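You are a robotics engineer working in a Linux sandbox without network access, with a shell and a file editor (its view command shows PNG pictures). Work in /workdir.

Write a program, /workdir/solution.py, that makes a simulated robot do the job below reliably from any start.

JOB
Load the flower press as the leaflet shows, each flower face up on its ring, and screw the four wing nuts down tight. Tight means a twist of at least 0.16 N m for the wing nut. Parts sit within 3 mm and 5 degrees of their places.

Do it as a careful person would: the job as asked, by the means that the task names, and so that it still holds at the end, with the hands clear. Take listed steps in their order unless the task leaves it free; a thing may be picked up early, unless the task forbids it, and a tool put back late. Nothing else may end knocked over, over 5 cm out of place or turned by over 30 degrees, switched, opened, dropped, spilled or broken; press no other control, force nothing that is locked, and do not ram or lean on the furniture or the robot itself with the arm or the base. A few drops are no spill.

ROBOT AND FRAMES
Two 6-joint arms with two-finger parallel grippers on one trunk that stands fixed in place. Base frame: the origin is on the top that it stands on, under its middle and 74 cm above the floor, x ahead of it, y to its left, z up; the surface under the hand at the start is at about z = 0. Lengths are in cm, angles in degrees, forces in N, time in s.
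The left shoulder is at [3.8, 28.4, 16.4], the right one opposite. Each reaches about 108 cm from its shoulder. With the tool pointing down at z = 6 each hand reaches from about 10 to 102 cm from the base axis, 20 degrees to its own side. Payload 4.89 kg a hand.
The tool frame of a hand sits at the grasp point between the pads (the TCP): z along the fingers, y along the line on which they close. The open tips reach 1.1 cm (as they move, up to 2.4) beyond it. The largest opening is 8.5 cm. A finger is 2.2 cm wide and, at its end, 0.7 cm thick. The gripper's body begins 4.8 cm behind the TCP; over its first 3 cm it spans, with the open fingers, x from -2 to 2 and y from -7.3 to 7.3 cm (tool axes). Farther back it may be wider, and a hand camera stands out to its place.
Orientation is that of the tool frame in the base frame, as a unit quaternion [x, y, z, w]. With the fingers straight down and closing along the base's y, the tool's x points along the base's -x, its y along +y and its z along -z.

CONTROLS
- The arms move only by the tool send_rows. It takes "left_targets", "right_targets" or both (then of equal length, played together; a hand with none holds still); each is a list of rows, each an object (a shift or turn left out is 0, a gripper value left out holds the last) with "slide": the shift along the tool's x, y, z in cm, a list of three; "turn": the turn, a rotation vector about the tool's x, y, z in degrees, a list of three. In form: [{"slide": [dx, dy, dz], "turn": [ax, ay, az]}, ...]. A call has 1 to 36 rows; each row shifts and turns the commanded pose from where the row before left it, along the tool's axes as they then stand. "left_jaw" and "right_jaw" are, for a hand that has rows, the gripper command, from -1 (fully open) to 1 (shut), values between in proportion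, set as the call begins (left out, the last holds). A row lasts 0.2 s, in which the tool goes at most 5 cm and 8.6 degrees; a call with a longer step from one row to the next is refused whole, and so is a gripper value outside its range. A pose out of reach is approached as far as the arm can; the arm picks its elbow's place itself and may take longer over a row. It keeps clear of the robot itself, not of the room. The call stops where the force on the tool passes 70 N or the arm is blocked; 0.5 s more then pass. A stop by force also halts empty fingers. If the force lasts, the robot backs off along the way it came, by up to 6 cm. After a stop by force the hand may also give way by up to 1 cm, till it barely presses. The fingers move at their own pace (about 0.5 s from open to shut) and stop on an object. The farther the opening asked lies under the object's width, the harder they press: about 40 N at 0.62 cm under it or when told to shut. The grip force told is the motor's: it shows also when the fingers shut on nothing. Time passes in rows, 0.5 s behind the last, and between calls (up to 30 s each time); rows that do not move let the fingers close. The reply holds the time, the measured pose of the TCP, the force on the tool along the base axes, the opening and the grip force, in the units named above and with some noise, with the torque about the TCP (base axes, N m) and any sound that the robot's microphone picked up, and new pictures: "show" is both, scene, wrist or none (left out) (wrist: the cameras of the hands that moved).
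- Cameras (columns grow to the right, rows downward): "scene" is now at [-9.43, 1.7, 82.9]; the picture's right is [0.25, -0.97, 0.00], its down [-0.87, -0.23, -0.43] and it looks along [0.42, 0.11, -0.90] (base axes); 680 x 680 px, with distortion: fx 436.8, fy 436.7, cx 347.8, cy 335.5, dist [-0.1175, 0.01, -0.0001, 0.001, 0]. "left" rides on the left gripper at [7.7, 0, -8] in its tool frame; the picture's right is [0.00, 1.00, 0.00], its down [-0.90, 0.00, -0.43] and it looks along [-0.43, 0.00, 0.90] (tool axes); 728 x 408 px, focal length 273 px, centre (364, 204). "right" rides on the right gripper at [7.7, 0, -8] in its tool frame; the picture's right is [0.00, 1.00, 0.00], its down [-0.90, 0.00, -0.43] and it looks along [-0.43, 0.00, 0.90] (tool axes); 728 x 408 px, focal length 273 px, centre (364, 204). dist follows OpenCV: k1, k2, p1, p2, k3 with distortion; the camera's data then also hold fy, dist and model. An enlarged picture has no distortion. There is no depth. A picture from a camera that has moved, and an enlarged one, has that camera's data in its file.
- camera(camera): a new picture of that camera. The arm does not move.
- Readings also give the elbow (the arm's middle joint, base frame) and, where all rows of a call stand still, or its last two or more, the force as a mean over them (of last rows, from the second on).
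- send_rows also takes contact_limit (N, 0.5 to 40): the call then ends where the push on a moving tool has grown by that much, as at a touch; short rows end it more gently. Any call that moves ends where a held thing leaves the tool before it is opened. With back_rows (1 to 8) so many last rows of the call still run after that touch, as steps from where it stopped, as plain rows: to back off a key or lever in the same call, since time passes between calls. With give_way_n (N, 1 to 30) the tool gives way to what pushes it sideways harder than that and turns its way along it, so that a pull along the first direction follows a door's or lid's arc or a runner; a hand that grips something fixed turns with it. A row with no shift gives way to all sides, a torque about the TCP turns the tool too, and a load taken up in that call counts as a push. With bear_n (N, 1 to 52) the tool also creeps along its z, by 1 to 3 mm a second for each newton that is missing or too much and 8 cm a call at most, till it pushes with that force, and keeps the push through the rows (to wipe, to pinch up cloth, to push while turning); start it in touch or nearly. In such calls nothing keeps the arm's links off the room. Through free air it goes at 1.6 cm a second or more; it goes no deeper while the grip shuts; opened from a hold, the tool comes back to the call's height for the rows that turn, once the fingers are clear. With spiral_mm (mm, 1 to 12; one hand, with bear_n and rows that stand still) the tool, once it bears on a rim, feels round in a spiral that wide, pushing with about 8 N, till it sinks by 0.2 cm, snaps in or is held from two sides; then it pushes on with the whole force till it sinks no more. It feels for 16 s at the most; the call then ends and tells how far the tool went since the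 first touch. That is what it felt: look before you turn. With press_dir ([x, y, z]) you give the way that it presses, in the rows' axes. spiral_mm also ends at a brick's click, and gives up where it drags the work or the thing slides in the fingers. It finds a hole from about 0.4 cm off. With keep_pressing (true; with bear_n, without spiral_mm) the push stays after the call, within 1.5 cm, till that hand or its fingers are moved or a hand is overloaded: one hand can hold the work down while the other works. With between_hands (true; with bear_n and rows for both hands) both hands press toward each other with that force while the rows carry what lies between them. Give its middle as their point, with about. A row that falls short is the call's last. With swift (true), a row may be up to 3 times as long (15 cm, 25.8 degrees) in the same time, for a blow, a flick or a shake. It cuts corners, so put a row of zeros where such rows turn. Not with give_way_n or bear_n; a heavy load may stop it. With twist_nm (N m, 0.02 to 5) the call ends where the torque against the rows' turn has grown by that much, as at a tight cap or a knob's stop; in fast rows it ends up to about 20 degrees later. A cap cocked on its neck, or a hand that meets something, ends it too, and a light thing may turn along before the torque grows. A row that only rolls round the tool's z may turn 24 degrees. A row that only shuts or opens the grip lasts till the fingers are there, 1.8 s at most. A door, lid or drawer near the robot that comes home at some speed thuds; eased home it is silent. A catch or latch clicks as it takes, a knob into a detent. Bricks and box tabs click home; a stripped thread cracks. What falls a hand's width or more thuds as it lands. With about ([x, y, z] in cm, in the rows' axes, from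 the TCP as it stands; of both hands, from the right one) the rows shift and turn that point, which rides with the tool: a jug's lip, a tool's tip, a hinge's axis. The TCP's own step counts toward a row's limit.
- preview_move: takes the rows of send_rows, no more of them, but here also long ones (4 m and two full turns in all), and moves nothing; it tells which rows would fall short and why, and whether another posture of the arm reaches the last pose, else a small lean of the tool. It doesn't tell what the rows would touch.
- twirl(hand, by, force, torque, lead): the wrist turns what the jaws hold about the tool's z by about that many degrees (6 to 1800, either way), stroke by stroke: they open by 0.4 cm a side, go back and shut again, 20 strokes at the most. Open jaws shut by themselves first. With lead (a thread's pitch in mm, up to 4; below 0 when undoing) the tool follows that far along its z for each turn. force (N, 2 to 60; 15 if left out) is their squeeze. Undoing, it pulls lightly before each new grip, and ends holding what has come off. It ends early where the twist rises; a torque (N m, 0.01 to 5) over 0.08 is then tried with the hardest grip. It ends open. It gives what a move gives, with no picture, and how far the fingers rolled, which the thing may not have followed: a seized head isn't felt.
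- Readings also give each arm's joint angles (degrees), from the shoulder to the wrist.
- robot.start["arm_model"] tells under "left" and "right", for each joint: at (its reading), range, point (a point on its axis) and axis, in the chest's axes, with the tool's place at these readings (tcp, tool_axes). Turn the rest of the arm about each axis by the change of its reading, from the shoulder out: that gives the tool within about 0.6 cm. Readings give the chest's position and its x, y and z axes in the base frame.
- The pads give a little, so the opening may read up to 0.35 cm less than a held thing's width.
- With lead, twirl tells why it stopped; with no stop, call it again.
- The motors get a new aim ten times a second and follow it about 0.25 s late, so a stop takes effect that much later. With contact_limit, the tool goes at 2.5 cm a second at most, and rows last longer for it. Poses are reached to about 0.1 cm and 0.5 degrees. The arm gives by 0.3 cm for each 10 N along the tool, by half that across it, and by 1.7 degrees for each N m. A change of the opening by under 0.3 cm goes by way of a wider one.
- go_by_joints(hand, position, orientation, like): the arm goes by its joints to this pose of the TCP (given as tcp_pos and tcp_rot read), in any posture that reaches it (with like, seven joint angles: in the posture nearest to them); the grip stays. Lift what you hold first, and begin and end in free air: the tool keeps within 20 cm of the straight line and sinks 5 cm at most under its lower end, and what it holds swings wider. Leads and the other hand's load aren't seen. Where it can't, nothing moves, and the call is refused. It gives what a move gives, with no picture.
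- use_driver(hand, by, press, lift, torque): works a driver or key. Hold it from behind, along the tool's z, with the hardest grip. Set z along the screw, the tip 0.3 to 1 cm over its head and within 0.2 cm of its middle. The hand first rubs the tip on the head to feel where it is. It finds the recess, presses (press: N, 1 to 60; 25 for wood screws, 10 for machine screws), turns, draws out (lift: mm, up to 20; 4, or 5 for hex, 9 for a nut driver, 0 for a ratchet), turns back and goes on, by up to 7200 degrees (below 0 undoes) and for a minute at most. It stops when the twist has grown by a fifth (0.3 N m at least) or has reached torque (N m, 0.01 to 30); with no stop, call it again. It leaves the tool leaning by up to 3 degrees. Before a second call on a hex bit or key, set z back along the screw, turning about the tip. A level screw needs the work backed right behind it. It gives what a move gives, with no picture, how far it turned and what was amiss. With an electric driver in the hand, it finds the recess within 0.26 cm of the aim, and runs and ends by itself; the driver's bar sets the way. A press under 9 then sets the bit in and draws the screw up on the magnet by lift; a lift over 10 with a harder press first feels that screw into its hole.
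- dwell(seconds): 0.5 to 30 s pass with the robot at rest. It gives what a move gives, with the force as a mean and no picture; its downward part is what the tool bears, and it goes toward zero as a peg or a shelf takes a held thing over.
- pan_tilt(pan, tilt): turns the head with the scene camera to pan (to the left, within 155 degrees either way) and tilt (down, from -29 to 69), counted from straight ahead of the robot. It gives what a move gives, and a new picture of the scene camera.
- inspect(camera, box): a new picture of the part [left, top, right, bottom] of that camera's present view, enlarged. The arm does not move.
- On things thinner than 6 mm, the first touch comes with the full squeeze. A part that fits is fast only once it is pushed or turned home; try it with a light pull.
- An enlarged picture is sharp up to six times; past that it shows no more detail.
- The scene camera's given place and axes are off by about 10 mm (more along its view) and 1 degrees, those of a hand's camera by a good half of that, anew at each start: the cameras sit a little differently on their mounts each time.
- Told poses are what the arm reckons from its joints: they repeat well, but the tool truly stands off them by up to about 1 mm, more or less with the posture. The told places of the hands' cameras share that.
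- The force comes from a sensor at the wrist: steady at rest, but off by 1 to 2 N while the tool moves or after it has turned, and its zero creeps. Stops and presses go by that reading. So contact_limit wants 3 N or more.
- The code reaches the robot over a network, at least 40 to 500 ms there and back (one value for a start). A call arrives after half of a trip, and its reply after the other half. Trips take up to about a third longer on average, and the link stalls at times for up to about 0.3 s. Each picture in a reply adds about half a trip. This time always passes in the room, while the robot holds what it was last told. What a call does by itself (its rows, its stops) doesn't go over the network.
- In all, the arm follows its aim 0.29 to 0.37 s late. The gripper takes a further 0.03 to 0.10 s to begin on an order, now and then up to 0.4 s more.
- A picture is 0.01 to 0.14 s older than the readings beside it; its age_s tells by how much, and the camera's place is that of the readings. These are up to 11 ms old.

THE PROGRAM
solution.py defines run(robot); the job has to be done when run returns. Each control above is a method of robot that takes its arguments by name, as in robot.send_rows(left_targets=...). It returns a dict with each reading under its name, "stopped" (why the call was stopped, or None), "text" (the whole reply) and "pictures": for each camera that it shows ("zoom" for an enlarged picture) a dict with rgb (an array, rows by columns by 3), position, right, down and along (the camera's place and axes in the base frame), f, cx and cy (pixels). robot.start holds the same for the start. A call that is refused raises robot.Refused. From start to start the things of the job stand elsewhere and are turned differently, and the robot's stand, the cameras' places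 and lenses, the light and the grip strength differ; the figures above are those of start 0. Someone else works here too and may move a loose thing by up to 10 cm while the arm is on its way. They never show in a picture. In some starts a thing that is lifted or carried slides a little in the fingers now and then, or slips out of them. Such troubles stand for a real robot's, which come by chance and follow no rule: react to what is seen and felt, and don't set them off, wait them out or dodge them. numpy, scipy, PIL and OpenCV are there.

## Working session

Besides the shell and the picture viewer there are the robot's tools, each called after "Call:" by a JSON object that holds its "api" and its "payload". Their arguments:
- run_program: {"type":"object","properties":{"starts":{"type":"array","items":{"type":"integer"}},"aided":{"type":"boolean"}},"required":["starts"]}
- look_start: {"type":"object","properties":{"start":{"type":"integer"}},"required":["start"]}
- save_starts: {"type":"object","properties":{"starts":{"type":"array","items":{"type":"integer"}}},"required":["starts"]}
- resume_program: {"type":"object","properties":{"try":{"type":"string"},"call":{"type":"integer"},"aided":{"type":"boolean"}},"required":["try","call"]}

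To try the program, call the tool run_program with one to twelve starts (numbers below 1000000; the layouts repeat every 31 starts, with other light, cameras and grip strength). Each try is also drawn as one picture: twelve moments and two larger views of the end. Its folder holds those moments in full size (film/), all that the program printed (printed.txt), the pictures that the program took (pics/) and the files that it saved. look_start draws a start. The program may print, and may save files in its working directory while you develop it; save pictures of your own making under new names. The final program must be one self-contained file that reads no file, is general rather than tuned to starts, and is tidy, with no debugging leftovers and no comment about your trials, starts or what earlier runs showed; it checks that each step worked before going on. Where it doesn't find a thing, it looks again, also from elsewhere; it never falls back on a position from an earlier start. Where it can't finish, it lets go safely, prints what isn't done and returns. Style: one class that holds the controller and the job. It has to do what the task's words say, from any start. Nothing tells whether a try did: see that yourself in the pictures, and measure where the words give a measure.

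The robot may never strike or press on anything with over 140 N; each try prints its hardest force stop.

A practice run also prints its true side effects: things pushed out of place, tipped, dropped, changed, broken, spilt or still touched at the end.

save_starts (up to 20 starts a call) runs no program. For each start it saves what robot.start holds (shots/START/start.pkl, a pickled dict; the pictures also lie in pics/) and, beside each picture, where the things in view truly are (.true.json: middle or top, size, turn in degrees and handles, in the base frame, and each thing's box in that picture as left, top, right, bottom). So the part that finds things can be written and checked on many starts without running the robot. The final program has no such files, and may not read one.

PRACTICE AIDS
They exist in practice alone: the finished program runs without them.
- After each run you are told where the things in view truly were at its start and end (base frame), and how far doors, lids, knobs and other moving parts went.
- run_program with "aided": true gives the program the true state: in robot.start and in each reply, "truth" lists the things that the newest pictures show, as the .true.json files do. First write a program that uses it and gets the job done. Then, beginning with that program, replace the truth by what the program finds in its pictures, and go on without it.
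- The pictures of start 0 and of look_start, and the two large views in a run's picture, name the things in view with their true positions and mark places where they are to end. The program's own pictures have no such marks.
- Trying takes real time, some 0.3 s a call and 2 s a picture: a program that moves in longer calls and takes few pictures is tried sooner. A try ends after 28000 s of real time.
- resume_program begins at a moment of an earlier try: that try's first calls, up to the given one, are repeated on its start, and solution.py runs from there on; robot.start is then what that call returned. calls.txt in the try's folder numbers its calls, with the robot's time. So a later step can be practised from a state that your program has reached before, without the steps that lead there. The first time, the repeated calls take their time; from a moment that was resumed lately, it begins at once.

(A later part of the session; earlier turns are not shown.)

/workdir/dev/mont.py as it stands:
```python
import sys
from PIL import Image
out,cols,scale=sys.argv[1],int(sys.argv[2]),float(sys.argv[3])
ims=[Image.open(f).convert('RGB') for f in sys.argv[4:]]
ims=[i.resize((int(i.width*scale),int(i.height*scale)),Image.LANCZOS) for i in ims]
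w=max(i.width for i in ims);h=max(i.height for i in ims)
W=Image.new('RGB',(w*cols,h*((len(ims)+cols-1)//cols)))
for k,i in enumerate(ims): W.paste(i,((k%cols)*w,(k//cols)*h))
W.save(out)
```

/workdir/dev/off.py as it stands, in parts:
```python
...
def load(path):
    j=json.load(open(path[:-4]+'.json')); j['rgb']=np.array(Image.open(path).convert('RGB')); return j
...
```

```bash
cd /workdir && sed -n 1152,1336p solution.py
```

```text
    # ---------------------------------------------------------------- pads

    def pinch_pose(self, side, flip, lift, tilt, depth, opening, pivot, skew=0):
        """Tool pose whose lower finger carries the edge of a pad.

        side is the pad's frame when it lies flat: origin under its middle, x away from the hand. The
        pad is raised by the angle lift about a line pivot beyond its middle, the fingers slope by
        tilt and reach depth past the edge, which they cross skew degrees off square. flip picks the
        side of the hand that the camera is on.
        """
        edge = np.array([pivot, 0, 0]) + self.spin((0, 1, 0), lift) @ (-PAD_HALF - pivot, 0, 0)
        along, _, across = (self.spin((0, 1, 0), lift) @ self.spin(UP, skew) @ self.spin((0, 1, 0), tilt - lift)).T
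        position = edge + across * opening / 2 - along * (self.tip_reach(opening) - depth)
        return side @ self.frame(position, np.array([np.cross(flip * across, along), flip * across, along]).T)

    def scoop_path(self, pad, turn, flip, skew):
        """Tool poses that bring a finger under a pad's overhanging edge and raise that edge, away from an arm's foot."""
        side = self.flat((*pad[:2, 3], BLOCK_TOP), self.yaw_of(pad) + turn)
        outward = self.from_foot(pad)
        outward *= np.clip(CLEAR_OF_FOOT - np.linalg.norm(outward), 0, 2) / np.linalg.norm(outward)
        aside = side[:3, 1] * (side[:3, 1] @ outward)
        corner_ahead = FINGER_HALF * abs(np.tan(np.radians(skew))) * side[:3, 0]
        stages = ((-1.5, 45, 2.0, 0), (2, 43, 2.2, 0), (8, 40, 2.5, 0.6), (16, 35, 2.9, 1))
        under, *raised = (self.shifted(self.pinch_pose(side, flip, lift, tilt, depth, SCOOP_OPENING, BLOCK_HALF, skew),
                                       share * aside - corner_ahead) for lift, tilt, depth, share in stages)
        outside = self.shifted(under, -2.7 * side[:3, 0])
        pinched = self.shifted(self.pinch_pose(side, flip, PAD_SLOPE, PAD_SLOPE, 3.3, PAD_THICK, BLOCK_HALF, skew), aside)
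        lifted = self.shifted(pinched, 4 * UP - side[:3, 0] + outward / 2)
        return [self.shifted(outside, 5 * UP), outside, under, *raised, pinched, lifted]

    def lowering_path(self, side, flip, depth):
        """Tool poses that let the raised edge of a pad down and slide the finger out from under it."""
        return [self.pinch_pose(side @ self.frame((-back, 0, 0)), flip, lift, tilt, min(depth, most), LOWER_OPENING, PAD_HALF)
                for lift, tilt, most, back in ((25, 34, 2, 0.25), (19, 38, 1.8, 0.25), (14, 41, 1.6, 0.25), (10, 43, 1.4, 0.3),
                                               (7, 45, 1.2, 0.35), (4.5, 45, 0.8, 0.35), (3, 45, 0.3, 0.35), (2.5, 45, -1, 0.35))]

    def pad_seat(self, hand, turn, height):
        return self.press[hand] @ self.flat((0, 0, height - BASE_TOP), turn)

    def tilted_pad(self, seat):
        """Pose of a pad's upper face when its far edge stands on a seat and its near edge is raised."""
        return self.nudged(seat, (PAD_HALF, 0, 0, 0, PAD_SLOPE, 0)) @ self.frame((-PAD_HALF, 0, PAD_THICK))

    def pad_grip(self, flip, skew):
        """The usual pose of a pinched pad in the tool's frame, and spheres that cover the pad."""
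        tool = self.pinch_pose(np.eye(4), flip, PAD_SLOPE, PAD_SLOPE, PAD_DEPTH, PAD_THICK, PAD_HALF, skew)
        grip = np.linalg.inv(tool) @ self.tilted_pad(np.eye(4))
        spots = [(x, y, -PAD_THICK / 2) for x, y in product(np.linspace(-6.6, 6.6, 7), repeat=2) if abs(x) + abs(y) < 11.5]
        return grip, np.c_[self.apply(grip, spots), np.full(len(spots), 0.9)]

    def pad_hover(self, seat, grip):
        shift = (BOLT_TOP + 1.5 - seat[2, 3]) * UP - 0.7 * seat[:3, 0]
        return self.shifted(self.tilted_pad(seat), shift) @ np.linalg.inv(grip)

    def pad_plans(self, pads, skews):
        """Choices of pad, hand and sides, those with the most room for taking and laying it first."""
        plans = []
        for hand, flip, skew in product(self.arms, (1, -1), skews):
            grip, load = self.pad_grip(flip, skew)
            seats = []
            for turn in (0, 90, 180, 270):
                seat = self.pad_seat(hand, turn, self.level)
                hover = self.pad_hover(seat, grip)
                path = self.line(hover, *self.lowering_path(seat, flip, PAD_DEPTH))
                room = self.clearance(hand, path, LOWER_OPENING, (self.stack, "table", "parked"), -0.6)
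                if room > -0.6:
                    seats.append((min(room, self.in_view(hand, hover, seat[:3, 3]) - 4), seat, hover))
            for pad, turn in product(pads, (0, 90, 180, 270)):
                path = self.scoop_path(pad.pose, turn, flip, skew)
                steps = self.line(*path[:3], *path[-2:])
                if self.clearance(hand, steps, SCOOP_OPENING, (pad, "parked"), -0.6) > -0.6:
                    free = self.clearance(hand, steps, SCOOP_OPENING, (pad, "table", "parked"))
                    self.load[hand] = load
                    lifted = self.clearance(hand, path[-1:], PAD_THICK, (pad, "parked")) + 0.8
                    self.load[hand] = NO_LOAD
                    for room, seat, hover in seats if lifted > -0.6 else ():
                        change = np.abs(self.inverse(hand, hover) - self.inverse(hand, path[-1])).max()
                        plans.append(SimpleNamespace(merit=min(room, free, lifted, 1.5) - change / 200, pad=pad, hand=hand,
                                                     flip=flip, turn=turn, skew=skew, seat=seat, hover=hover, path=path))
        return sorted(plans, key=lambda plan: -plan.merit)

    def plan_pad(self, pads):
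        """A way to take a pad to the press that the arm can follow to its end, square to an edge if there is room."""
        for skews, least, self.swing in product(PAD_SKEWS, (-0.5, -np.inf), SWINGS):
            for plan in takewhile(lambda plan: plan.merit > least, self.pad_plans(pads, skews)[:15]):
                hand = plan.hand
                self.take_over(hand)
                self.load[hand] = self.pad_grip(plan.flip, plan.skew)[1]
                carry = next(self.routes(hand, plan.path[-1], plan.hover, PAD_THICK, (plan.pad,)), None)
                self.load[hand] = NO_LOAD
                lowering = self.lowering_path(self.shifted(plan.seat, -0.3 * UP - 0.5 * plan.seat[:3, 0]), plan.flip, PAD_DEPTH)
                if carry and self.way_to(hand, *plan.path, *carry[1:], *lowering, opening=SCOOP_OPENING):
                    return plan
        raise RuntimeError("no hand has room to take a pad to the press")

    def measure_pad(self, hand, pad):
        """Corrects the pose of a pad on its block; a pad that isn't there is forgotten."""
        expected = self.flat((*pad.pose[:2, 3], BLOCK_TOP + PAD_THICK), self.yaw_of(pad.pose))
        pad.pose, share = self.fit([self.zoom(hand, pad.pose[:3, 3], 8)], "pad", expected)
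        if share < 0.5:
            self.forget(pad)
            raise RuntimeError("a pad is not where it was")

    def seen_by_head(self, hand, expected, free):
        """A pad's pose near the press as the head camera sees it, in the reckoning of a hand, or None."""
        to_head = self.press["scene"] @ np.linalg.inv(self.press[hand])
        expected = to_head @ expected
        view = self.zoom("scene", expected[:3, 3], 10)
        chart = self.chart(view, expected, 10, 0.12)
        for pose in self.find_rings(chart, np.hypot(*self.grid(chart, 10)) < 4):
            turn = self.wrap(self.yaw_of(np.linalg.inv(expected) @ pose), 90)
            pose, share = self.fit([view], "pad", self.frame(pose[:3, 3], expected[:3, :3] @ self.spin(UP, turn)), free)
            if share > 0.5:
                return np.linalg.inv(to_head) @ pose
        return None

    def pinch_pad(self, plan):
        """Measures a pad on its block, slips a finger under its edge and lifts it."""
        hand, pad = plan.hand, plan.pad
        self.travel(hand, plan.path[0], SCOOP_OPENING)
        self.measure_pad(hand, pad)
        path = self.scoop_path(pad.pose, plan.turn, plan.flip, plan.skew)
        self.move(hand, *path[:2], contact_limit=10)
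        self.require(not self.now["stopped"] and not self.move(hand, path[2], step=0.8, contact_limit=8),
                     "a finger does not get under the pad")
        self.move(hand, *path[3:-1], step=1.3, swing=4)
        grip, spheres = self.pad_grip(plan.flip, plan.skew)
        self.held = SimpleNamespace(hand=hand, kind="pad", pose=grip, width=PAD_THICK, back=path[:-3:-1],
                                    opening=SCOOP_OPENING, away=path[-3::-1], watched=False)
        self.set_jaws(hand, 0)
        self.move(hand, path[-1], step=1.5)
        if not self.still_held(hand):
            self.slide(hand, 4 * UP, step=1.5)
        pad.kind, pad.pose = "block", self.shifted(pad.pose, -PAD_THICK * UP)
        self.require(self.still_held(hand), "the pad did not come along")
        self.load[hand] = spheres

    def hold_on_pad(self):
        """How far the fingers reach over the held pad's edge, where along it, and how far they will drag it back."""
        x, y, _ = self.apply(np.linalg.inv(self.held.pose), (0, 0, self.tip_reach(PAD_THICK)))
        return PAD_HALF + x, y, np.clip((PAD_HALF + x - 1.4) / 4, 0, 0.2)

    def lower_pad(self, hand, seat):
        """Lets the far edge of the held pad down between the bolts; False if it catches on them."""
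        rise = BOLT_TOP - seat[2, 3]
        for stages in ((rise, 0.7), (1.5, 0.55)), ((0.25, 0.3),):
            seen = self.seen_by_head(hand, self.pose(hand) @ self.held.pose, LEVEL)
            self.require(seen is not None, "the head camera does not see the held pad")
            self.held.pose = np.linalg.inv(self.pose(hand)) @ seen
            for height, back in stages:
                shift = height * UP + (self.hold_on_pad()[2] - back) * seat[:3, 0]
                goal = self.shifted(self.tilted_pad(seat), shift) @ np.linalg.inv(self.held.pose)
                self.move(hand, goal, step=0.5, swing=3, contact_limit=5)
                if self.gap(self.pose(hand), goal)[0] > 0.5:
                    return False
        return True

    def lay_pad(self):
        top = self.stack.pose[2, 3]
        plan = self.plan_pad(self.stock("pad"))
        hand, seat = plan.hand, plan.seat
        self.pinch_pad(plan)
        self.travel(hand, plan.hover)
        for tries_left in (2, 1, 0):
            if self.lower_pad(hand, seat):
                break
            self.slide(hand, (plan.hover[2, 3] - self.pose(hand)[2, 3]) * UP)
            self.require(tries_left, "the pad catches on the bolts")
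        depth, aside, drag = self.hold_on_pad()
        crossing = aside - depth * np.tan(np.radians(plan.skew))
        path = self.lowering_path(seat @ self.frame((drag, crossing, top - self.level)), plan.flip, depth + 0.2)
        self.release(hand, LOWER_OPENING)
        self.move(hand, *path, step=0.6, swing=4)
        self.move(hand, self.shifted(path[-1], 7 * UP - 3 * seat[:3, 0]), step=2)
        place = self.pad_seat(hand, 0, top + PAD_THICK)
        seen = self.seen_by_head(hand, place, FREE)
        if seen is None:
            self.park(hand)
            seen = self.seen_by_head(hand, place, FREE)
        if seen is None or (np.abs(self.coordinates(np.linalg.inv(place) @ seen)) > (0.5, 0.5, 1.0, 4, 4, 5)).any():
            raise LookupError("the pad is not to be seen on its place in the press")
        self.level = top + PAD_THICK
        self.stack.pose = self.shifted(self.stack.pose, PAD_THICK * UP)

    # ------------------------------------------------- gripping from above
```

```bash
cd /workdir && P=runs/075_start1019/pics; python3 dev/mont.py /tmp/m.png 3 0.7 $P/317_zoom.png $P/331_left.png $P/335_zoom.png $P/345_left.png $P/349_zoom.png $P/363_left.png $P/367_zoom.png $P/381_left.png $P/385_zoom.png $P/399_left.png $P/403_zoom.png; python3 - <<'E'
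import json
for n in "317_zoom 331_left 335_zoom 345_left 349_zoom 363_left 367_zoom 381_left 385_zoom 399_left 403_zoom".split():
    d=json.load(open(f'/workdir/runs/075_start1019/pics/{n}.json'))
    print(n,{k:(v if not isinstance(v,list) else [round(x,2) for x in v]) for k,v in d.items() if k in('position','along','camera')})
E
tail -50 runs/075_start1019/calls.txt | tr '\n' ';'
```

```text
317_zoom {'position': [13.68, 29.72, 14.3], 'along': [0.44, 0.63, -0.64]}
331_left {'position': [24.93, 35.27, 33.29], 'along': [-0.0, 0.01, -1.0]}
335_zoom {'position': [19.63, 30.56, 14.36], 'along': [0.1, 0.76, -0.64]}
345_left {'position': [25.27, 38.08, 33.36], 'along': [-0.01, 0.0, -1.0]}
349_zoom {'position': [20.3, 31.32, 14.34], 'along': [0.04, 0.77, -0.64]}
363_left {'position': [27.24, 41.74, 33.32], 'along': [0.0, -0.0, -1.0]}
367_zoom {'position': [23.53, 34.4, 14.36], 'along': [-0.17, 0.75, -0.63]}
381_left {'position': [27.29, 46.21, 33.37], 'along': [0.0, 0.0, -1.0]}
385_zoom {'position': [22.89, 37.04, 14.45], 'along': [-0.28, 0.72, -0.64]}
399_left {'position': [25.03, 49.34, 33.39], 'along': [-0.0, 0.0, -1.0]}
403_zoom {'position': [21.52, 39.53, 14.37], 'along': [-0.36, 0.68, -0.64]}
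325 385.2 s camera;326 387.6 s preview_move;327 387.8 s preview_move;328 390.4 s send_rows;329 390.5 s inspect;330 393.6 s send_rows;331 395.5 s send_rows;332 397.6 s send_rows;333 398.8 s send_rows;334 400.2 s send_rows;335 401.6 s send_rows;336 402.9 s send_rows;337 404.5 s send_rows;338 405.4 s send_rows;339 405.6 s preview_move;340 405.8 s preview_move;341 408.6 s send_rows;342 408.7 s camera;343 411.4 s preview_move;344 411.6 s preview_move;345 414.2 s send_rows;346 414.4 s inspect;347 417.4 s send_rows;348 419.3 s send_rows;349 421.5 s send_rows;350 422.6 s send_rows;351 424.0 s send_rows;352 425.4 s send_rows;353 426.6 s send_rows;354 428.1 s send_rows;355 429.1 s send_rows;356 429.3 s preview_move;357 429.5 s preview_move;358 432.2 s send_rows;359 432.4 s camera;360 435.1 s preview_move;361 435.3 s preview_move;362 437.8 s send_rows;363 438.0 s inspect;364 441.1 s send_rows;365 443.0 s send_rows;366 445.1 s send_rows;367 446.3 s send_rows;368 447.7 s send_rows;369 449.0 s send_rows;370 450.2 s send_rows;371 451.8 s send_rows;372 452.8 s send_rows;373 452.9 s preview_move;374 456.1 s send_rows;
```

View /tmp/m.png

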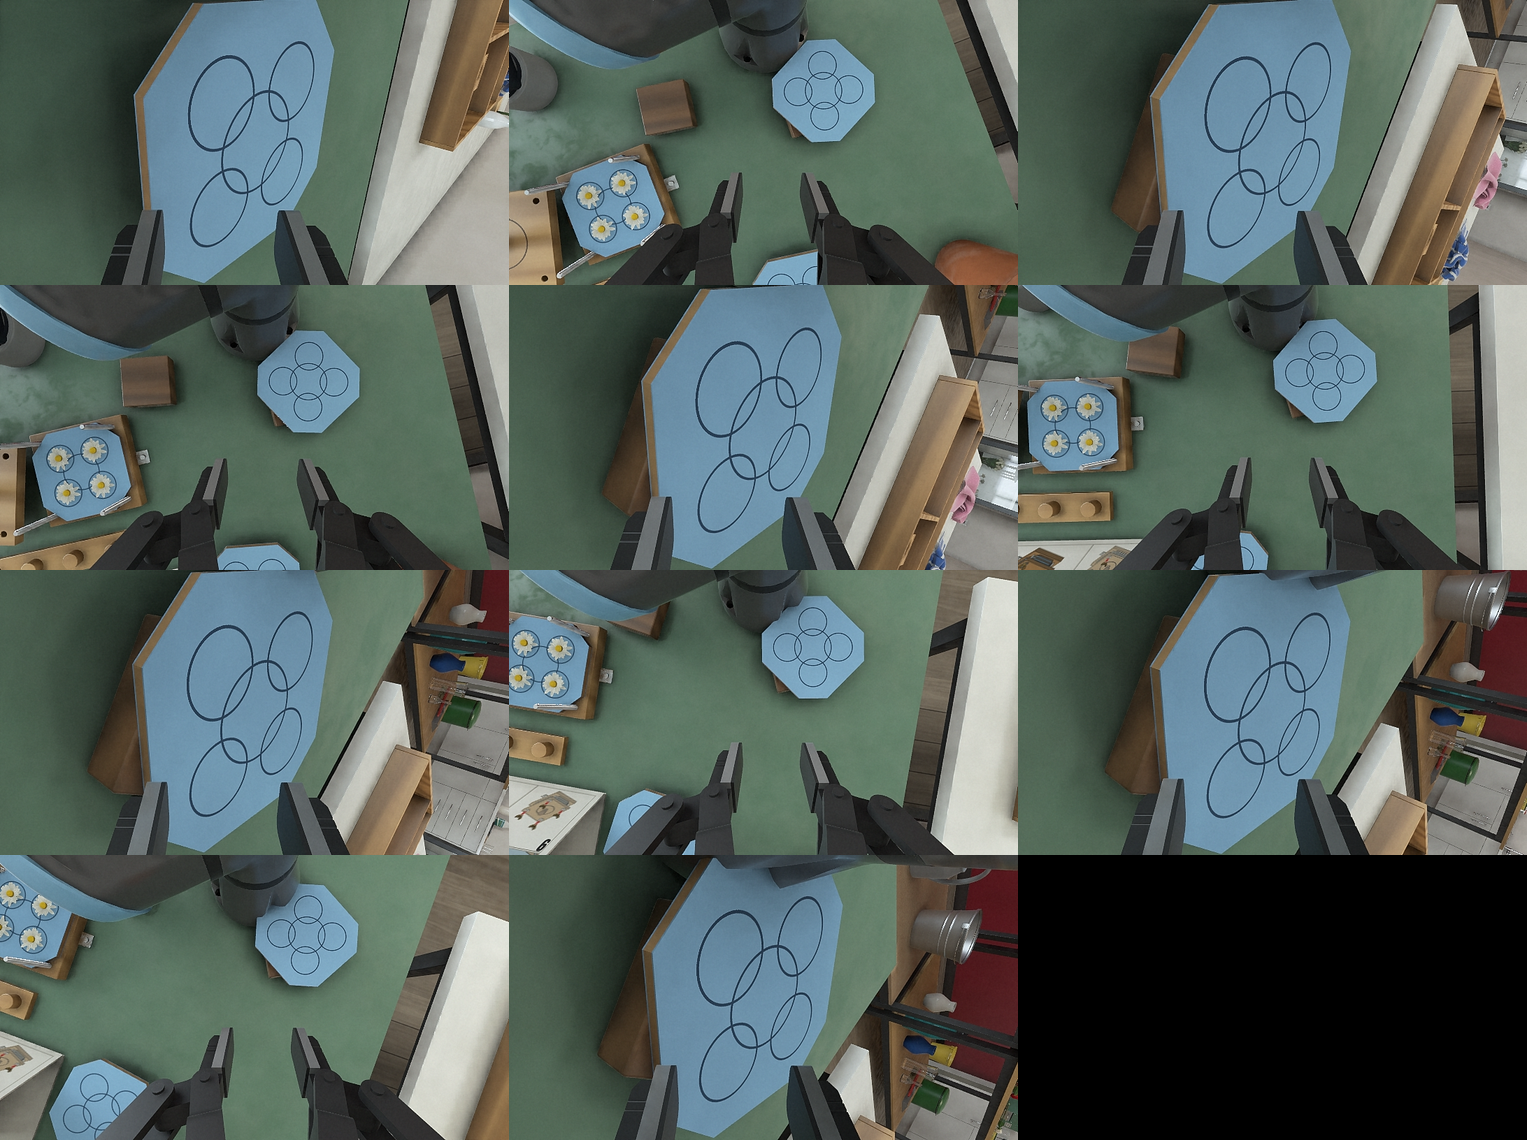

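```bash
cd /workdir && sed -n 20,118p solution.py && sed -n 1878,1964p solution.py
```

```text
# Sizes of the parts, in cm.
BASE_HALF, BASE_TOP, BEVEL = 8.0, 1.8, 0.13
BOLT_OFFSET, BOLT_TOP, BOLT_TIP_RADIUS = 6.2, 7.7, 0.3
BLOCK_HALF, BLOCK_TOP = 4.5, 2.5
PAD_HALF, PAD_SIDE_HALF, PAD_THICK = 7.4, 4.2, 0.7
RING_OFFSET, RING_RADIUS, MIDDLE_RING_RADIUS = 2.915, 2.245, 2.955
BOARD_HALF, BOARD_THICK, BOARD_RING_RADIUS = 8.0, 1.2, 4.09
FLOWER_THICK, HEART_HEIGHT, FLOWER_TOP = 0.5, 0.3, 2.3
WASHER_RADIUS, WASHER_HOLE, WASHER_THICK, WASHER_TOP, WASHER_SPACING = 1.2, 0.42, 0.2, 2.0, 5.0
BOSS_HEIGHT, BOSS_RADIUS, BOSS_FOOT_RADIUS, BORE_RADIUS, THREAD_PITCH = 1.0, 0.72, 0.84, 0.43, 0.125
WING_OUTLINE = ((0.7, -0.7), (1.35, -0.48), (1.87, 0.42), (1.72, 0.9), (1.45, 1.08), (1.05, 0.97), (0.6, 0.03))
WING_THICK = 0.26
POT_RADIUS, POT_TOP = 7.0, 13.0
LEAFLET_HALF, LEAFLET_LENGTH, LEAFLET_SLOPE = 21.0, 33.0, 54.0

# Parts that are gripped from above: their width between the fingers, how far under that the fingers are told
# to go, the force in N that a gentle grip must reach, how far the finger tips reach below the face that is
# measured, that face's height above the part's foot, how far above that face the fingers bear, and the
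# heights that the part may lie on.
Grip = namedtuple("Grip", "width squeeze gentle depth face bearing rests")
GRIPS = {
    "daisy": Grip(4.0, 0.11, 0.45, 0.5, HEART_HEIGHT, 0, (2.0, 0, 1.0)),
    "gerbera": Grip(5.44, 0.11, 0.45, 0.5, HEART_HEIGHT, 0, (2.0, 0, 1.0)),
    "board": Grip(3.0, 3.0, 0, -0.6, BOARD_THICK, 0, (BLOCK_TOP, 0)),
    "washer": Grip(2.4, 0.15, 2.3, 0.85, WASHER_THICK, 0, (1.8, 0, 0.8)),
    "nut": Grip(1.5, 0.8, 0, 0.8, BOSS_HEIGHT, -0.4, (0, 0.8)),
    "wings": Grip(3.8, 0.65, 0, 0.75, BOSS_HEIGHT, 0.42, (0, 0.8)),
}
FINGER_HALF, FLOWER_LEEWAY = 1.1, 0.23
# The seeming shift that tells of a slide in the fingers, and how far a part that misses a bolt sinks on its tip.
SLIDE_SHOWS, TIP_TAPER = 0.14, 0.15
# How far the idle arm may be swung outward, and how far a hand may lean to reach in beside an arm's foot.
SWINGS, LEANS = (0, 90, 145), (0, -20, -35, -50, -62)
# How far a hand may lean either way to stand a nut up, with ample room and with little.
RIGHTING_LEANS = ((-82, 45), (-70, 20))
# The distance from an arm's foot at which its elbow is neither straight nor folded.
EASY_REACH = 50.0
# Pinching a pad: the openings of the fingers, how far they reach over its edge, and its slope in degrees.
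SCOOP_OPENING, LOWER_OPENING, PAD_DEPTH, PAD_SLOPE = 4.0, 2.8, 1.6, 31.0
# The distance from an arm's foot to the middle of a pad that can be raised without touching it.
CLEAR_OF_FOOT = 18.0
# How far off square the fingers may cross a pad's edge.
PAD_SKEWS = ((0,), (20, -20), (32, -32))
# Turning a wing nut: the two openings of the fingers, the wrist angle at which a stroke ends, and the twist in N m.
ASTRIDE_WINGS, CLEAR_OF_WINGS, STROKE_END, AIMED_TWIST = 2.1, 4.8, 100, 0.24
TRIES = 6

# The room that each thing takes: middles and half sizes of boxes, from the middle of its upper face.
BOXES = {
    "stack": [((0, 0, -3), (8, 8, 3))],
    "bolts": [((6.2 * x, 6.2 * y, 3), (0.4, 0.4, 2.9)) for x, y in CORNERS],
    "pad": [((0, 0, -2), half) for half in ((7.4, 4.2, 2), (4.2, 7.4, 2), (6.2, 6.2, 2))],
    "block": [((0, 0, -2), (4.5, 4.5, 2))],
    "board": [((0, 0, -2), (8, 8, 2)), ((0, 0, 1.5), (1.5, 1.5, 1.5))],
    "daisy": [((0, 0, -1.5), (2, 2, 1.5))],
    "gerbera": [((0, 0, -1.5), (2.7, 2.7, 1.5))],
    "washer": [((0, 0, -1), (1.2, 1.2, 1))],
    "nut": [((0, 0, 0), (1.9, 0.9, 1.5))],
    "lid": [((0, 0, 1.5), (1.5, 1.5, 1.5))],
    "fitted nut": [((0, 0, 0), (1.9, 1.9, 1.2))],
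    "pot": [((0, 0, -6), half) for half in ((7.5, 3.2, 8), (3.2, 7.5, 8), (5.8, 5.8, 8))],
    "leaflet": [((16.5, 0, -1), (17.5, 22, 1.5))],
    "wall": [((20, 0, 0), (20, 200, 200))],
}

# Colours are log(red / green) and log(blue / green).
TABLE_COLOUR = (-0.21, -0.16)
LIGHTER, GREENER = (1, 1, 1), (-1, 1, 0)
# Which of x, y, z and the turns about them a fit may change.
LEVEL, FLOATING, TIPPING, FREE = [0, 1, 5], [0, 1, 2, 5], [0, 1, 3, 4], [0, 1, 2, 3, 4, 5]


class FlowerPress:
    """Controller and job. Poses are 4x4 matrices in the base frame, in cm."""

    def __init__(self, robot):
        self.robot = robot
        self.now = dict(robot.start)
        self.arms = {hand: self.read_arm(hand) for hand in ("left", "right")}
        self.things, self.rail_places, self.failed_grips = [], [], []
        self.press = {}
        self.stack = self.bolts = self.rail = self.held = None
        self.level = BASE_TOP
        self.pad_shift = np.eye(4)
        self.busy, self.swing = "left", 0
        self.load = {hand: NO_LOAD for hand in self.arms}
        pictures = robot.start["pictures"]
        self.mounts = {hand: np.linalg.inv(self.pose(hand)) @ self.told_pose(pictures[hand]) for hand in self.arms}
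        self.corrections = {camera: np.eye(4) for camera in pictures}
        self.offsets = {camera: np.zeros(3) for camera in pictures}
        self.gains = {camera: np.ones(3) for camera in pictures}
        for camera, picture in pictures.items():
            self.balance_colours(camera, picture)
        self.whole = {camera: self.view(camera, picture) for camera, picture in pictures.items()}
        self.models = self.make_models()
        self.finders = {"pad": self.find_pads, "board": self.find_boards, "daisy": self.find_daisies,
                        "gerbera": self.find_gerberas, "washer": self.find_washers, "nut": self.find_nuts}

    # ----------------------------------------------------------------- job

    def let_go(self):
        """Puts back what is held, opens the fingers and draws the working hand clear."""
        hand, held = self.busy, self.held
        away = [self.nudged(self.pose(hand), (0, 0, -4, 0, 0, 0))]
        if self.still_held(hand) or (held and self.now[hand + "_finger_force"] > 0.3 and self.width(hand) > 0.3):
            try:
                self.slide(hand, 4 * UP, step=1.5)
                self.travel(hand, held.back[0])
                self.move(hand, *held.back[1:], step=0.4, contact_limit=5)
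                away = held.away
            except (RuntimeError, self.robot.Refused):
                self.slide(hand, -self.pose(hand)[2, 3] * UP, step=0.5, contact_limit=5)
                away = [self.nudged(self.pose(hand), (0, 0, -4, 0, 0, 0))]
        self.release(hand, held.opening if held else self.width(hand) + 0.8)
        self.move(hand, *away, step=1.3, swing=4)
        self.slide(hand, max(0, 16 - self.pose(hand)[2, 3]) * UP, step=2)
        if abs(self.winding(hand)) > 160:
            self.roll(hand, -20 * np.sign(self.winding(hand)))
        for _ in range(4):
            if self.inverse(hand, self.pose(hand)) is None:
                outward = (self.pose(hand)[:3, 3] - self.arms[hand].points[0]) * (1, 1, 0)
                reach = np.linalg.norm(outward)
                self.slide(hand, outward / reach * np.clip(EASY_REACH - reach, -3, 3), step=0.5, contact_limit=8)

    def recover(self):
        """After a setback: frees the hand and looks at what now lies below it."""
        self.let_go()
        if self.busy in self.press and self.look_down(self.busy, self.pose(self.busy)[:3, 3] * (1, 1, 0), 34):
            self.take_stock(self.look(self.busy))

    def attempt(self, step, *arguments):
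        for _ in range(TRIES - 1):
            try:
                return step(*arguments)
            except (RuntimeError, ValueError, self.robot.Refused) as trouble:
                print(f"Trying again: {trouble}")
                with suppress(RuntimeError, self.robot.Refused):
                    self.recover()
        return step(*arguments)

    def fill(self, empty_places, put):
        """Puts parts in until a look shows none of their places empty."""
        def put_next():
            empty = empty_places()
            if empty:
                put(empty[0])
            return not empty

        self.require(any(self.attempt(put_next) for _ in range(4 + TRIES)), "the parts do not stay in their places")

    def lay_flowers(self, kind, corners):
        self.fill(partial(self.bare_rings, kind, corners), partial(self.lay_flower, kind))

    def work(self):
        pad = partial(self.attempt, self.lay_pad)
        steps = [
            ("finding the press and its parts", partial(self.attempt, self.get_ready)),
            ("making room in the press", partial(self.attempt, self.clear_press)),
            ("the first pad", pad),
            ("the daisies", partial(self.lay_flowers, "daisy", CORNERS)),
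            ("the second pad", pad),
            ("the gerbera", partial(self.lay_flowers, "gerbera", [(0, 0)])),
            ("the third pad", pad),
            ("the top board", partial(self.attempt, self.lay_board)),
            ("the washers", partial(self.fill, self.bare_bolts, self.lay_washer)),
            ("putting on the wing nuts", partial(self.fill, self.bolts_without_nuts, self.lay_nut)),
            *[(f"tightening wing nut {number}", partial(self.attempt, self.screw_down, corner))
              for number, corner in enumerate(CROSSWISE, 1)],
        ]
        try:
            while steps:
                steps[0][1]()
                steps.pop(0)
            print("The press is loaded and its four wing nuts are tight.")
        except Exception as trouble:
            print(f"Stopped: {trouble}. Not done: {', '.join(name for name, _ in steps)}.")
            with suppress(RuntimeError, self.robot.Refused):
                self.let_go()
        for hand in (self.busy, OTHER[self.busy]):
            with suppress(RuntimeError, self.robot.Refused):
                self.park(hand)


def run(robot):
    FlowerPress(robot).work()
```

```bash
cd /workdir && sed -n 933,1151p solution.py; ls -t dev/*.py | head -12; cat dev/mk.sh; cat dev/full.py
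```

```text
    # -------------------------------------------------------------- survey

    def note(self, kind, pose):
        """Keeps a thing in mind, or corrects the place of one that is known already."""
        if kind in ("pad", "board"):
            self.forget(*[block for block in self.known("block") if self.gap(block.pose, pose)[0] < 4])
        for thing in self.known(kind):
            distance = self.gap(thing.pose, pose)[0]
            if distance < 2.4:
                if distance > 1.2 or not thing.measured:
                    thing.pose, thing.measured = pose, False
                return thing
        self.things.append(SimpleNamespace(kind=kind, pose=pose, measured=False))
        return self.things[-1]

    def known(self, kind):
        return [thing for thing in self.things if thing.kind == kind]

    def forget(self, *gone):
        self.things = [thing for thing in self.things if not any(thing is other for other in gone)]

    def heading(self, hand, point):
        """Direction from an arm's foot to a point."""
        x, y, _ = np.asarray(point) - self.arms[hand].points[0]
        return np.degrees(np.arctan2(y, x))

    def from_foot(self, pose):
        """The level way from the nearest arm's foot to a pose."""
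        return min(((pose[:3, 3] - arm.points[0]) * (1, 1, 0) for arm in self.arms.values()), key=np.linalg.norm)

    def parking(self, hand):
        """Where a hand waits: high up, and swung outward as far as the other hand needs."""
        x, y, _ = self.arms[hand].points[0]
        swung = self.flat((x, y, 0), np.sign(y) * self.swing)
        return swung @ self.pointing_down((30 + self.swing / 4.5, 3 * np.sign(y), 40))

    def park(self, hand):
        if self.gap(self.pose(hand), self.parking(hand))[0] > 2:
            self.travel(hand, self.parking(hand))

    def take_over(self, hand):
        """Gets the other hand out of the way; if this one bars its way, this one withdraws first."""
        try:
            self.park(OTHER[hand])
        except RuntimeError:
            self.park(hand)
            self.park(OTHER[hand])
        self.busy = hand

    def overview(self):
        """Finds the press and the tall things near it with the head camera."""
        for hand in self.arms:
            self.slide(hand, (0, 0, max(0, 38 - self.pose(hand)[2, 3])), step=4)
        for hand in self.arms:
            self.park(hand)
        pan, tilt = self.now["head pan, tilt"]
        for turn in (20, -20, 0, None):
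            view = self.look("scene")
            bases = self.find_bases(view)
            if bases:
                break
            if turn is None:
                raise RuntimeError("the press is nowhere to be seen")
            self.call("pan_tilt", pan=pan + turn, tilt=tilt - 4)
        for pose in self.find_pots(view):
            self.note("pot", pose)
        for pose in self.find_leaflets(view):
            self.note("leaflet", pose)
            self.note("wall", self.flat(self.apply(pose, (LEAFLET_LENGTH, 0, 0))))
        seen = self.fit([view], "base", self.on_level(bases[0], BASE_TOP, view), reaches=(1.0, 0.6))[0]
        self.stack, self.bolts = self.note("stack", seen), self.note("bolts", seen)

    def on_level(self, pose, height, view):
        """pose moved along the line of sight to a height."""
        camera = view.pose[:3, 3]
        return self.flat(camera + (pose[:3, 3] - camera) * (height - camera[2]) / (pose[2, 3] - camera[2]),
                         self.yaw_of(pose))

    def match_readings(self, hand, tools, views):
        """Solves for the camera's mount, and for the small offset of its told places from the tool's readings."""
        terms = np.vstack([np.c_[tool[:3, :3], np.eye(3, 2)] for tool in tools])
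        gaps = np.concatenate([view.told[:3, 3] - tool[:3, 3] for tool, view in zip(tools, views)])
        known = np.r_[self.mounts[hand][:3, 3], 0, 0]
        change = np.linalg.lstsq(terms, gaps - terms @ known, rcond=0.1)[0]
        self.mounts[hand][:3, 3] += change[:3]
        self.offsets[hand] += (*change[3:], 0)
        for view in views:
            view.told[:2, 3] -= change[3:]

    def calibrate(self, hand):
        """Looks at the press from several sides; solves for its place and for how the camera sits."""
        press = self.stack.pose
        home = self.heading(hand, press[:3, 3])
        tools, views, traces = [], [], []
        for turn, height, ahead, aside in ((0, 36, 8, 0), (-120, 26, 6, 6), (-120, 26, 10, -7), (0, 24, 6, -7),
                                           (0, 24, 6, 7), (120, 26, 10, 7), (120, 26, 6, -6), (60, 22, 5, 0)):
            place = press[:3, 3] + self.spin(UP, home + turn) @ (self.mounts[hand][0, 3] - ahead, aside, 0)
            goal = self.pointing_down((*place[:2], height + self.mounts[hand][2, 3]), home + turn)
            if self.clearance(hand, [goal]) < 1.5 or not self.way_to(hand, goal):
                continue
            self.travel(hand, goal)
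            view = self.zoom(hand, press[:3, 3], 13)
            for base in self.find_bases(view)[:1]:
                base, share = self.fit([view], "base", base, FREE, (0.4, 0.2, 0.15))
                if share > 0.5 and self.gap(base, press)[0] < 6:
                    tools.append(self.pose(hand))
                    views.append(view)
                    traces.append(self.trace(view, self.models["base"], base, 0.15))
                    press = self.on_level(base, BASE_TOP, view)
        if len(views) < 4:
            raise RuntimeError(f"the {hand} camera does not get a clear view of the press")
        self.match_readings(hand, tools, views)

        def errors(change):
            correction, pose = self.nudged(np.eye(4), change[:6]), self.nudged(press, change[6:] @ np.eye(6)[LEVEL])
            return np.concatenate([self.misfit(traced, view.told @ correction, pose)
                                   for traced, view in zip(traces, views)] + [change[:6] * 0.01])

        change = np.zeros(9)
        for scale in (0.5, 0.05):
            change = least_squares(errors, change, loss="soft_l1", f_scale=scale).x
        self.corrections[hand] = self.nudged(np.eye(4), change[:6])
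        self.press[hand] = self.nudged(press, change[6:] @ np.eye(6)[LEVEL])
        shift = self.press[hand][:3, 3] - self.stack.pose[:3, 3]
        for thing in self.known("leaflet") + self.known("wall") + self.known("pot"):
            thing.pose = self.shifted(thing.pose, shift)
        self.stack.pose = self.bolts.pose = self.press[hand]

    def calibrate_head(self):
        """Corrects the head camera's pose so that it sees the press where the hands found it."""
        press = self.press["scene"] = self.bolts.pose
        view = self.zoom("scene", press[:3, 3], 15)
        bases = self.find_bases(view)
        if not bases:
            raise RuntimeError("the head camera does not get a clear view of the press")
        base = self.fit([view], "base", bases[0], FLOATING, (0.4, 0.2, 0.15))[0]
        traced = self.trace(view, self.models["base"], base, 0.15)

        def errors(change):
            return np.concatenate([self.misfit(traced, self.nudged(view.told, change), press), change * 0.15])

        change = np.zeros(6)
        for scale in (1.0, 0.1):
            change = least_squares(errors, change, loss="soft_l1", f_scale=scale).x
        self.corrections["scene"] = self.nudged(np.eye(4), change)

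    def in_press(self, pose):
        """Whether a pose lies over the base or its tabs."""
        x, y, _ = np.abs(self.apply(np.linalg.inv(self.bolts.pose), pose[:3, 3]))
        return max(x, y) < BASE_HALF + 0.6 or (x < 1.5 and y < BASE_HALF + 2.5)

    def over_block(self, kind, pose, view):
        """A small part's pose from one picture, raised to a block's top if it is seen on one."""
        raised = self.on_level(pose, BLOCK_TOP + GRIPS[kind].face, view)
        on_it = [np.abs(self.apply(np.linalg.inv(block.pose), raised[:3, 3])[:2]).max() < BLOCK_HALF
                 for block in self.known("block")]
        return raised if any(on_it) else pose

    def take_stock(self, view):
        """Notes the loose things in a whole picture, but not what is in the press or drawn on the leaflet."""
        chart = self.table_chart(view, 0)
        elsewhere = self.paper(chart) | ~self.table_top(chart)
        for kind, finder in self.finders.items():
            for pose in finder(view):
                behind = np.linalg.norm(chart.places - self.on_level(pose, 0, view)[:3, 3], axis=2) < 0.5
                heights = np.linspace(BASE_TOP, self.stack.pose[2, 3], 3)
                if not (elsewhere[behind].any() or any(self.in_press(self.on_level(pose, z, view)) for z in heights)):
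                    self.note(kind, pose if kind in ("pad", "board") else self.over_block(kind, pose, view))
        if not self.known("pot"):
            for pose in self.find_pots(view):
                self.note("pot", pose)

    def look_down(self, hand, target, height, yaw=None, slant=0):
        """Puts a hand's camera straight over a point; False if there is no room for that."""
        yaw = self.heading(hand, target) if yaw is None else yaw
        for turn in (0, 90, -90, 45, -45, 180):
            goal = self.viewpoint(hand, (*target[:2], height), yaw + turn, slant)
            if self.clearance(hand, [goal]) > 1.5 and self.way_to(hand, goal):
                self.travel(hand, goal)
                return True
        return False

    def survey(self, hand, spots=((4, 8, 180), (-12, 18, 0), (8, 32, 90)), height=44):
        """Looks over the hand's half of the table from above."""
        self.take_over(hand)
        side = np.sign(self.arms[hand].points[0][1])
        for ahead, aside, yaw in spots:
            if self.look_down(hand, self.bolts.pose[:3, 3] + (ahead, aside * side, 0), height, yaw * side):
                self.take_stock(self.look(hand))

    def stock(self, kind):
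        """The known parts of a kind; if there are none, they are looked for from farther and from nearer."""
        closer = [(ahead, aside, 0) for ahead, aside in product((-14, 14), (10, 30, 48))]
        if not self.known(kind):
            self.swing = SWINGS[-1]
            for hand in (self.busy, OTHER[self.busy]):
                self.park(hand)
            self.take_stock(self.look("scene"))
            self.swing = 0
        for hand, options in product((self.busy, OTHER[self.busy]), ({}, {"spots": closer, "height": 30})):
            if not self.known(kind):
                self.survey(hand, **options)
        if not self.known(kind):
            raise LookupError(f"no loose {kind} is to be seen")
        return self.known(kind)

    def get_ready(self):
        self.things = []
        self.overview()
        for hand in ("right", "left"):
            self.calibrate(hand)
            self.survey(hand)
            self.park(hand)
        self.calibrate_head()
        for first, second in combinations(self.known("washer"), 2):
            x, y, _ = second.pose[:3, 3] - first.pose[:3, 3]
            if abs(np.hypot(x, y) - WASHER_SPACING) < 0.4:
                self.rail = np.degrees(np.arctan2(y, x))

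dev/solution_075.py
dev/lint.py
dev/e91.py
dev/e90.py
dev/e83.py
dev/e82.py
dev/e81.py
dev/e80.py
dev/which.py
dev/o21.py
dev/ed.py
dev/o22.py
#!/bin/bash
# mk.sh experiment.py [checkpoint.pkl]
cat /workdir/src/[0-8]*.py /workdir/dev/hooks.py "$1" > /workdir/solution.py
if [ -n "$2" ]; then python3 - "$2" >> /workdir/solution.py <<'P'
import sys,pickle,base64,zlib
d=pickle.load(open(sys.argv[1],'rb'))
for p in d['start']['pictures'].values(): p['rgb']=getattr(p['rgb'],'shape',p['rgb'])
print('BLOB=%r'%base64.b85encode(zlib.compress(pickle.dumps(d))).decode())
P
fi
python3 -m py_compile /workdir/solution.py
```

```bash
cd /workdir && cat dev/hooks.py; ls -t dev/*.py dev/*.sh | head -30; ls -t *.py exp* 2>/dev/null | head; tail -60 runs/073_start27/solution.py; cat runs/073_start27/printed.txt | head -60
```

```text
import pickle, os
np.set_printoptions(precision=2,suppress=True,linewidth=200)
def _debug(s,*a):
    print(f"[{s.now['t']:.0f}s #{getattr(s,'ncalls',0)}]",*[round(float(x),3) if isinstance(x,(float,np.floating)) else x for x in a],file=open('log.txt','a'))
FlowerPress.debug=_debug
_call=FlowerPress.call
def _counted(s,control,**k):
    s.ncalls=getattr(s,'ncalls',0)+1
    r=_call(s,control,**k)
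    keys=set(r)-{'text','pictures'}
    extra=[l for l in r['text'].splitlines() if l.split(':')[0] not in keys or l.split(':')[0] not in _START]
    print(f"#{s.ncalls} {control}",{a:(b if not a.endswith('targets') else len(b)) for a,b in k.items()},*[f"{h[0]}={r.get(h+'_tcp_pos')} j={r.get(h+'_joint angles')} w={r.get(h+'_width')} F={r.get(h+'_wrist_force')}" for h in ('left','right') if h+'_targets' in k],' | '.join(extra)[:600],file=open('text.txt','a'))
    return r
_START={'t','chest position','chest axes','head pan, tilt'}|{h+'_'+x for h in ('left','right') for x in ('tcp_pos','tcp_rot','wrist_force','torque','width','finger_force','joint angles','elbow')}
FlowerPress.call=_counted
STATE=('things','press','stack','bolts','corrections','gains','mounts','load','ncalls')
def checkpoint(s,name):
    d={k:v for k,v in s.__dict__.items() if k not in ('robot','now','arms','models','finders','whole')}
    d['told']=s.whole['scene'].told
    d['start']={'arm_model':s.robot.start['arm_model'],'pictures':{c:{**p,'rgb':p['rgb'].shape} for c,p in s.robot.start['pictures'].items()}}
    pickle.dump(d,open(f'ck_{name}_{s.ncalls}.pkl','wb')); s.debug('checkpoint',name)
def restore(robot,blob):
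    import base64,zlib
    d=pickle.loads(zlib.decompress(base64.b85decode(blob)))
    st=d.pop('start')
    for p in st['pictures'].values(): p['rgb']=np.zeros(p['rgb'],np.uint8)
    robot.start.update(st)
    s=FlowerPress(robot); s.whole['scene'].told=d.pop('told'); s.__dict__.update(d); [t.__dict__.setdefault("measured",False) for t in s.things]; return s
def show(s,h,tag=''):
    t=s.now
    s.debug(tag, h, t[h+'_tcp_pos'], 'F', t[h+'_wrist_force'], 'T', t[h+'_torque'], 'w', t[h+'_width'], t[h+'_finger_force'], t.get('stopped') or '')
def truth(rep,name):
    return [(t['centre'],t['yaw'],t['tilt']) for t in rep.get('truth',[]) if t['name']==name and abs(t['centre'][0]-31)<12] or ''
def bevelfix(s):
    for h in s.arms: s.corrections[h]=np.linalg.inv(s.mounts[h])@s.frame((0,0,0.13))@s.mounts[h]@s.corrections[h]
    T=s.whole['scene'].told; s.corrections['scene']=np.linalg.inv(T)@s.frame((0,0,-0.13))@T@s.corrections['scene']
dev/solution_075.py
dev/lint.py
dev/e91.py
dev/e90.py
dev/e83.py
dev/e82.py
dev/e81.py
dev/e80.py
dev/which.py
dev/o21.py
dev/ed.py
dev/o22.py
dev/o20.py
dev/o15.py
dev/e74.py
dev/o14.py
dev/o13.py
dev/e73.py
dev/e72.py
dev/e71.py
dev/e70.py
dev/solution_060.py
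dev/b9.py
dev/t1.py
dev/solution_058.py
dev/final.py
dev/e61.py
dev/hooks.py
dev/e60.py
dev/b8.py
solution.py
                self.park(hand)


def run(robot):
    FlowerPress(robot).work()

import pickle, os
np.set_printoptions(precision=2,suppress=True,linewidth=200)
def _debug(s,*a):
    print(f"[{s.now['t']:.0f}s #{getattr(s,'ncalls',0)}]",*[round(float(x),3) if isinstance(x,(float,np.floating)) else x for x in a],file=open('log.txt','a'))
FlowerPress.debug=_debug
_call=FlowerPress.call
def _counted(s,control,**k):
    s.ncalls=getattr(s,'ncalls',0)+1
    r=_call(s,control,**k)
    keys=set(r)-{'text','pictures'}
    extra=[l for l in r['text'].splitlines() if l.split(':')[0] not in keys or l.split(':')[0] not in _START]
    print(f"#{s.ncalls} {control}",{a:(b if not a.endswith('targets') else len(b)) for a,b in k.items()},*[f"{h[0]}={r.get(h+'_tcp_pos')} j={r.get(h+'_joint angles')} w={r.get(h+'_width')} F={r.get(h+'_wrist_force')}" for h in ('left','right') if h+'_targets' in k],' | '.join(extra)[:600],file=open('text.txt','a'))
    return r
_START={'t','chest position','chest axes','head pan, tilt'}|{h+'_'+x for h in ('left','right') for x in ('tcp_pos','tcp_rot','wrist_force','torque','width','finger_force','joint angles','elbow')}
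FlowerPress.call=_counted
STATE=('things','press','stack','bolts','corrections','gains','mounts','load','ncalls')
def checkpoint(s,name):
    d={k:v for k,v in s.__dict__.items() if k not in ('robot','now','arms','models','finders','whole')}
    d['told']=s.whole['scene'].told
    d['start']={'arm_model':s.robot.start['arm_model'],'pictures':{c:{**p,'rgb':p['rgb'].shape} for c,p in s.robot.start['pictures'].items()}}
    pickle.dump(d,open(f'ck_{name}_{s.ncalls}.pkl','wb')); s.debug('checkpoint',name)
def restore(robot,blob):
    import base64,zlib
    d=pickle.loads(zlib.decompress(base64.b85decode(blob)))
    st=d.pop('start')
    for p in st['pictures'].values(): p['rgb']=np.zeros(p['rgb'],np.uint8)
    robot.start.update(st)
    s=FlowerPress(robot); s.whole['scene'].told=d.pop('told'); s.__dict__.update(d); [t.__dict__.setdefault("measured",False) for t in s.things]; return s
def show(s,h,tag=''):
    t=s.now
    s.debug(tag, h, t[h+'_tcp_pos'], 'F', t[h+'_wrist_force'], 'T', t[h+'_torque'], 'w', t[h+'_width'], t[h+'_finger_force'], t.get('stopped') or '')
def truth(rep,name):
    return [(t['centre'],t['yaw'],t['tilt']) for t in rep.get('truth',[]) if t['name']==name and abs(t['centre'][0]-31)<12] or ''
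def bevelfix(s):
    for h in s.arms: s.corrections[h]=np.linalg.inv(s.mounts[h])@s.frame((0,0,0.13))@s.mounts[h]@s.corrections[h]
    T=s.whole['scene'].told; s.corrections['scene']=np.linalg.inv(T)@s.frame((0,0,-0.13))@T@s.corrections['scene']
def run(robot):
    s=FlowerPress(robot); s.attempt(s.get_ready); checkpoint(s,'s1')
    feet=lambda p:min(np.linalg.norm((p.pose[:3,3]-a.points[0])[:2]) for a in s.arms.values())
    pads=sorted(s.known('pad'),key=feet); s.debug('feet',[round(feet(p),1) for p in pads])
    s.forget(*pads[1:]); s.things+=[SimpleNamespace(kind='block',pose=p.pose,measured=False) for p in []]
    others=pads[1:]; s.things+=others; stock=s.stock
    s.stock=lambda kind: pads[:1]
    s.attempt(s.lay_pad); print('pad laid'); s.stock=stock
    if feet(pads[0])<17.5: return
    nut=max(s.known('nut'),key=lambda t:t.pose[0,3]); rest=[t for t in s.known('nut') if t is not nut]
    s.stock=lambda kind: [t for t in stock(kind) if all(s.gap(t.pose,r.pose)[0]>2.4 for r in rest)] or (s.survey(s.busy) or [t for t in stock(kind) if all(s.gap(t.pose,r.pose)[0]>2.4 for r in rest)])
    for k in range(3):
        hand=s.attempt(s.pick,'nut'); print('nut picked',k)
        if k==2: s.let_go(); break
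        side=np.sign(s.arms[hand].points[0][1])
        free=max(((x,side*y) for x in range(30,46,2) for y in range(14,50,2)),key=lambda p:s.clearance(hand,[s.pointing_down((*p,3),0)],3,('table',)))
        s.travel(hand,s.pointing_down((*free,9+2*k),0,-60)); s.release(hand,3.2); s.slide(hand,5*UP,step=2)
        s.recover()
pad laid
```

```bash
cd /workdir && sed -n 452,548p solution.py; sed -n 60,140p runs/075_start1008/calls.txt | tr '\n' ';' | cut -c1-100; grep -n "" runs/075_start1008/calls.txt | wc -l
```

```text
    # -------------------------------------------------------------- motion

    @staticmethod
    def require(condition, trouble):
        if not condition:
            raise RuntimeError(trouble)

    def call(self, control, **arguments):
        reply = getattr(self.robot, control)(**arguments)
        self.now.update(reply)
        return reply

    def pose(self, hand):
        return self.frame(self.now[hand + "_tcp_pos"], Rotation.from_quat(self.now[hand + "_tcp_rot"]).as_matrix())

    def width(self, hand):
        return self.now[hand + "_width"]

    def rows(self, start, poses, step, swing):
        rows = []
        for end in poses:
            distance, angle = self.gap(start, end)
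            count = int(max(1, np.ceil(distance / step), np.ceil(angle / swing)))
            last = start
            for i in range(1, count + 1):
                pose = self.between(start, end, i / count)
                change = np.linalg.inv(last) @ pose
                turn = Rotation.from_matrix(change[:3, :3]).as_rotvec(degrees=True)
                rows.append({"slide": change[:3, 3].tolist(), "turn": turn.tolist()})
                last = pose
            start = end
        return rows

    def move(self, hand, *poses, step=3.0, swing=8.0, opening=None, **options):
        """Takes the tool along straight lines through the poses; returns why it stopped, if it did."""
        rows = self.rows(self.pose(hand), poses, step, swing)
        if opening is not None:
            options[hand + "_jaw"] = self.jaw_value(opening)
        for first in range(0, len(rows), 36):
            stopped = self.call("send_rows", **{hand + "_targets": rows[first:first + 36]}, **options)["stopped"]
            if stopped:
                return stopped
        return None

    @staticmethod
    def jaw_value(opening):
        return float(np.clip(1 - opening / 4.25, -1, 1))

    def set_jaws(self, hand, opening):
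        for _ in range(3):
            reply = self.call("send_rows", **{hand + "_targets": [{}], hand + "_jaw": self.jaw_value(opening)})
            if not reply["stopped"]:
                break
        return self.width(hand)

    def roll(self, hand, degrees, step=23.0, **options):
        """Turns the tool about its own axis; clockwise for a tool that points down."""
        count = int(np.ceil(abs(degrees) / step))
        row = {"turn": [0, 0, float(degrees / count)]}
        return self.call("send_rows", **{hand + "_targets": [row] * count}, **options)["stopped"]

    def slide(self, hand, shift, step=1.0, **options):
        """Shifts the commanded pose along the base axes and leaves its orientation alone."""
        count = int(np.clip(np.ceil(np.linalg.norm(shift) / step), 1, 36))
        row = {"slide": (self.pose(hand)[:3, :3].T @ np.asarray(shift, float) / count).tolist()}
        return self.call("send_rows", **{hand + "_targets": [row] * count}, **options)["stopped"]

    def settle(self, hand, position, within=0.04, tries=5):
        """Nudges the TCP until it stands at position; the joints stick a little."""
        for _ in range(tries):
            error = np.asarray(position) - self.pose(hand)[:3, 3]
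            if np.linalg.norm(error * (1, 1, 0.5)) <= within:
                return
            self.slide(hand, 0.8 * error)

    def travel(self, hand, goal, opening=None):
        """Goes to a pose in free air by a clear route."""
        for _ in range(3):
            poses = self.way_to(hand, goal, opening=max(self.width(hand), opening or 0))
            self.require(poses, f"the {hand} hand has no clear way to {goal[:3, 3].round()}")
            self.busy = hand
            kept = [pose for last, pose in zip(poses, poses[1:]) if max(self.gap(last, pose)) > 0.01] or [goal]
            easy = self.by_the_tips() and self.held.hand == hand
            stopped = self.move(hand, *kept, step=1.5 if easy else 4.5, swing=4 if easy else 8.4, opening=opening)
            distance, angle = self.gap(self.pose(hand), goal)
            if not stopped and distance < 1.0 and angle < 3:
                return
            if stopped and not ("left the tool" in stopped and self.still_held(hand)):
                break
        raise RuntimeError(f"the {hand} hand did not get to {goal[:3, 3].round()}: {stopped or 'it fell short'}")

    def viewpoint(self, hand, position, yaw, slant):
        """Tool pose that puts the camera at a position, looking down and slant degrees toward yaw."""
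        axes = self.spin(UP, yaw) @ self.spin((0, 1, 0), 180 - slant) @ self.spin(UP, 90)
        return self.frame(position, axes) @ np.linalg.inv(self.mounts[hand] @ self.corrections[hand])

    # ------------------------------------------------------------ pictures
60 90.4 s send_rows;61 90.8 s inspect;62 91.7 s preview_move;63 92.0 s preview_move;64 94.0 s send_r
1403
```

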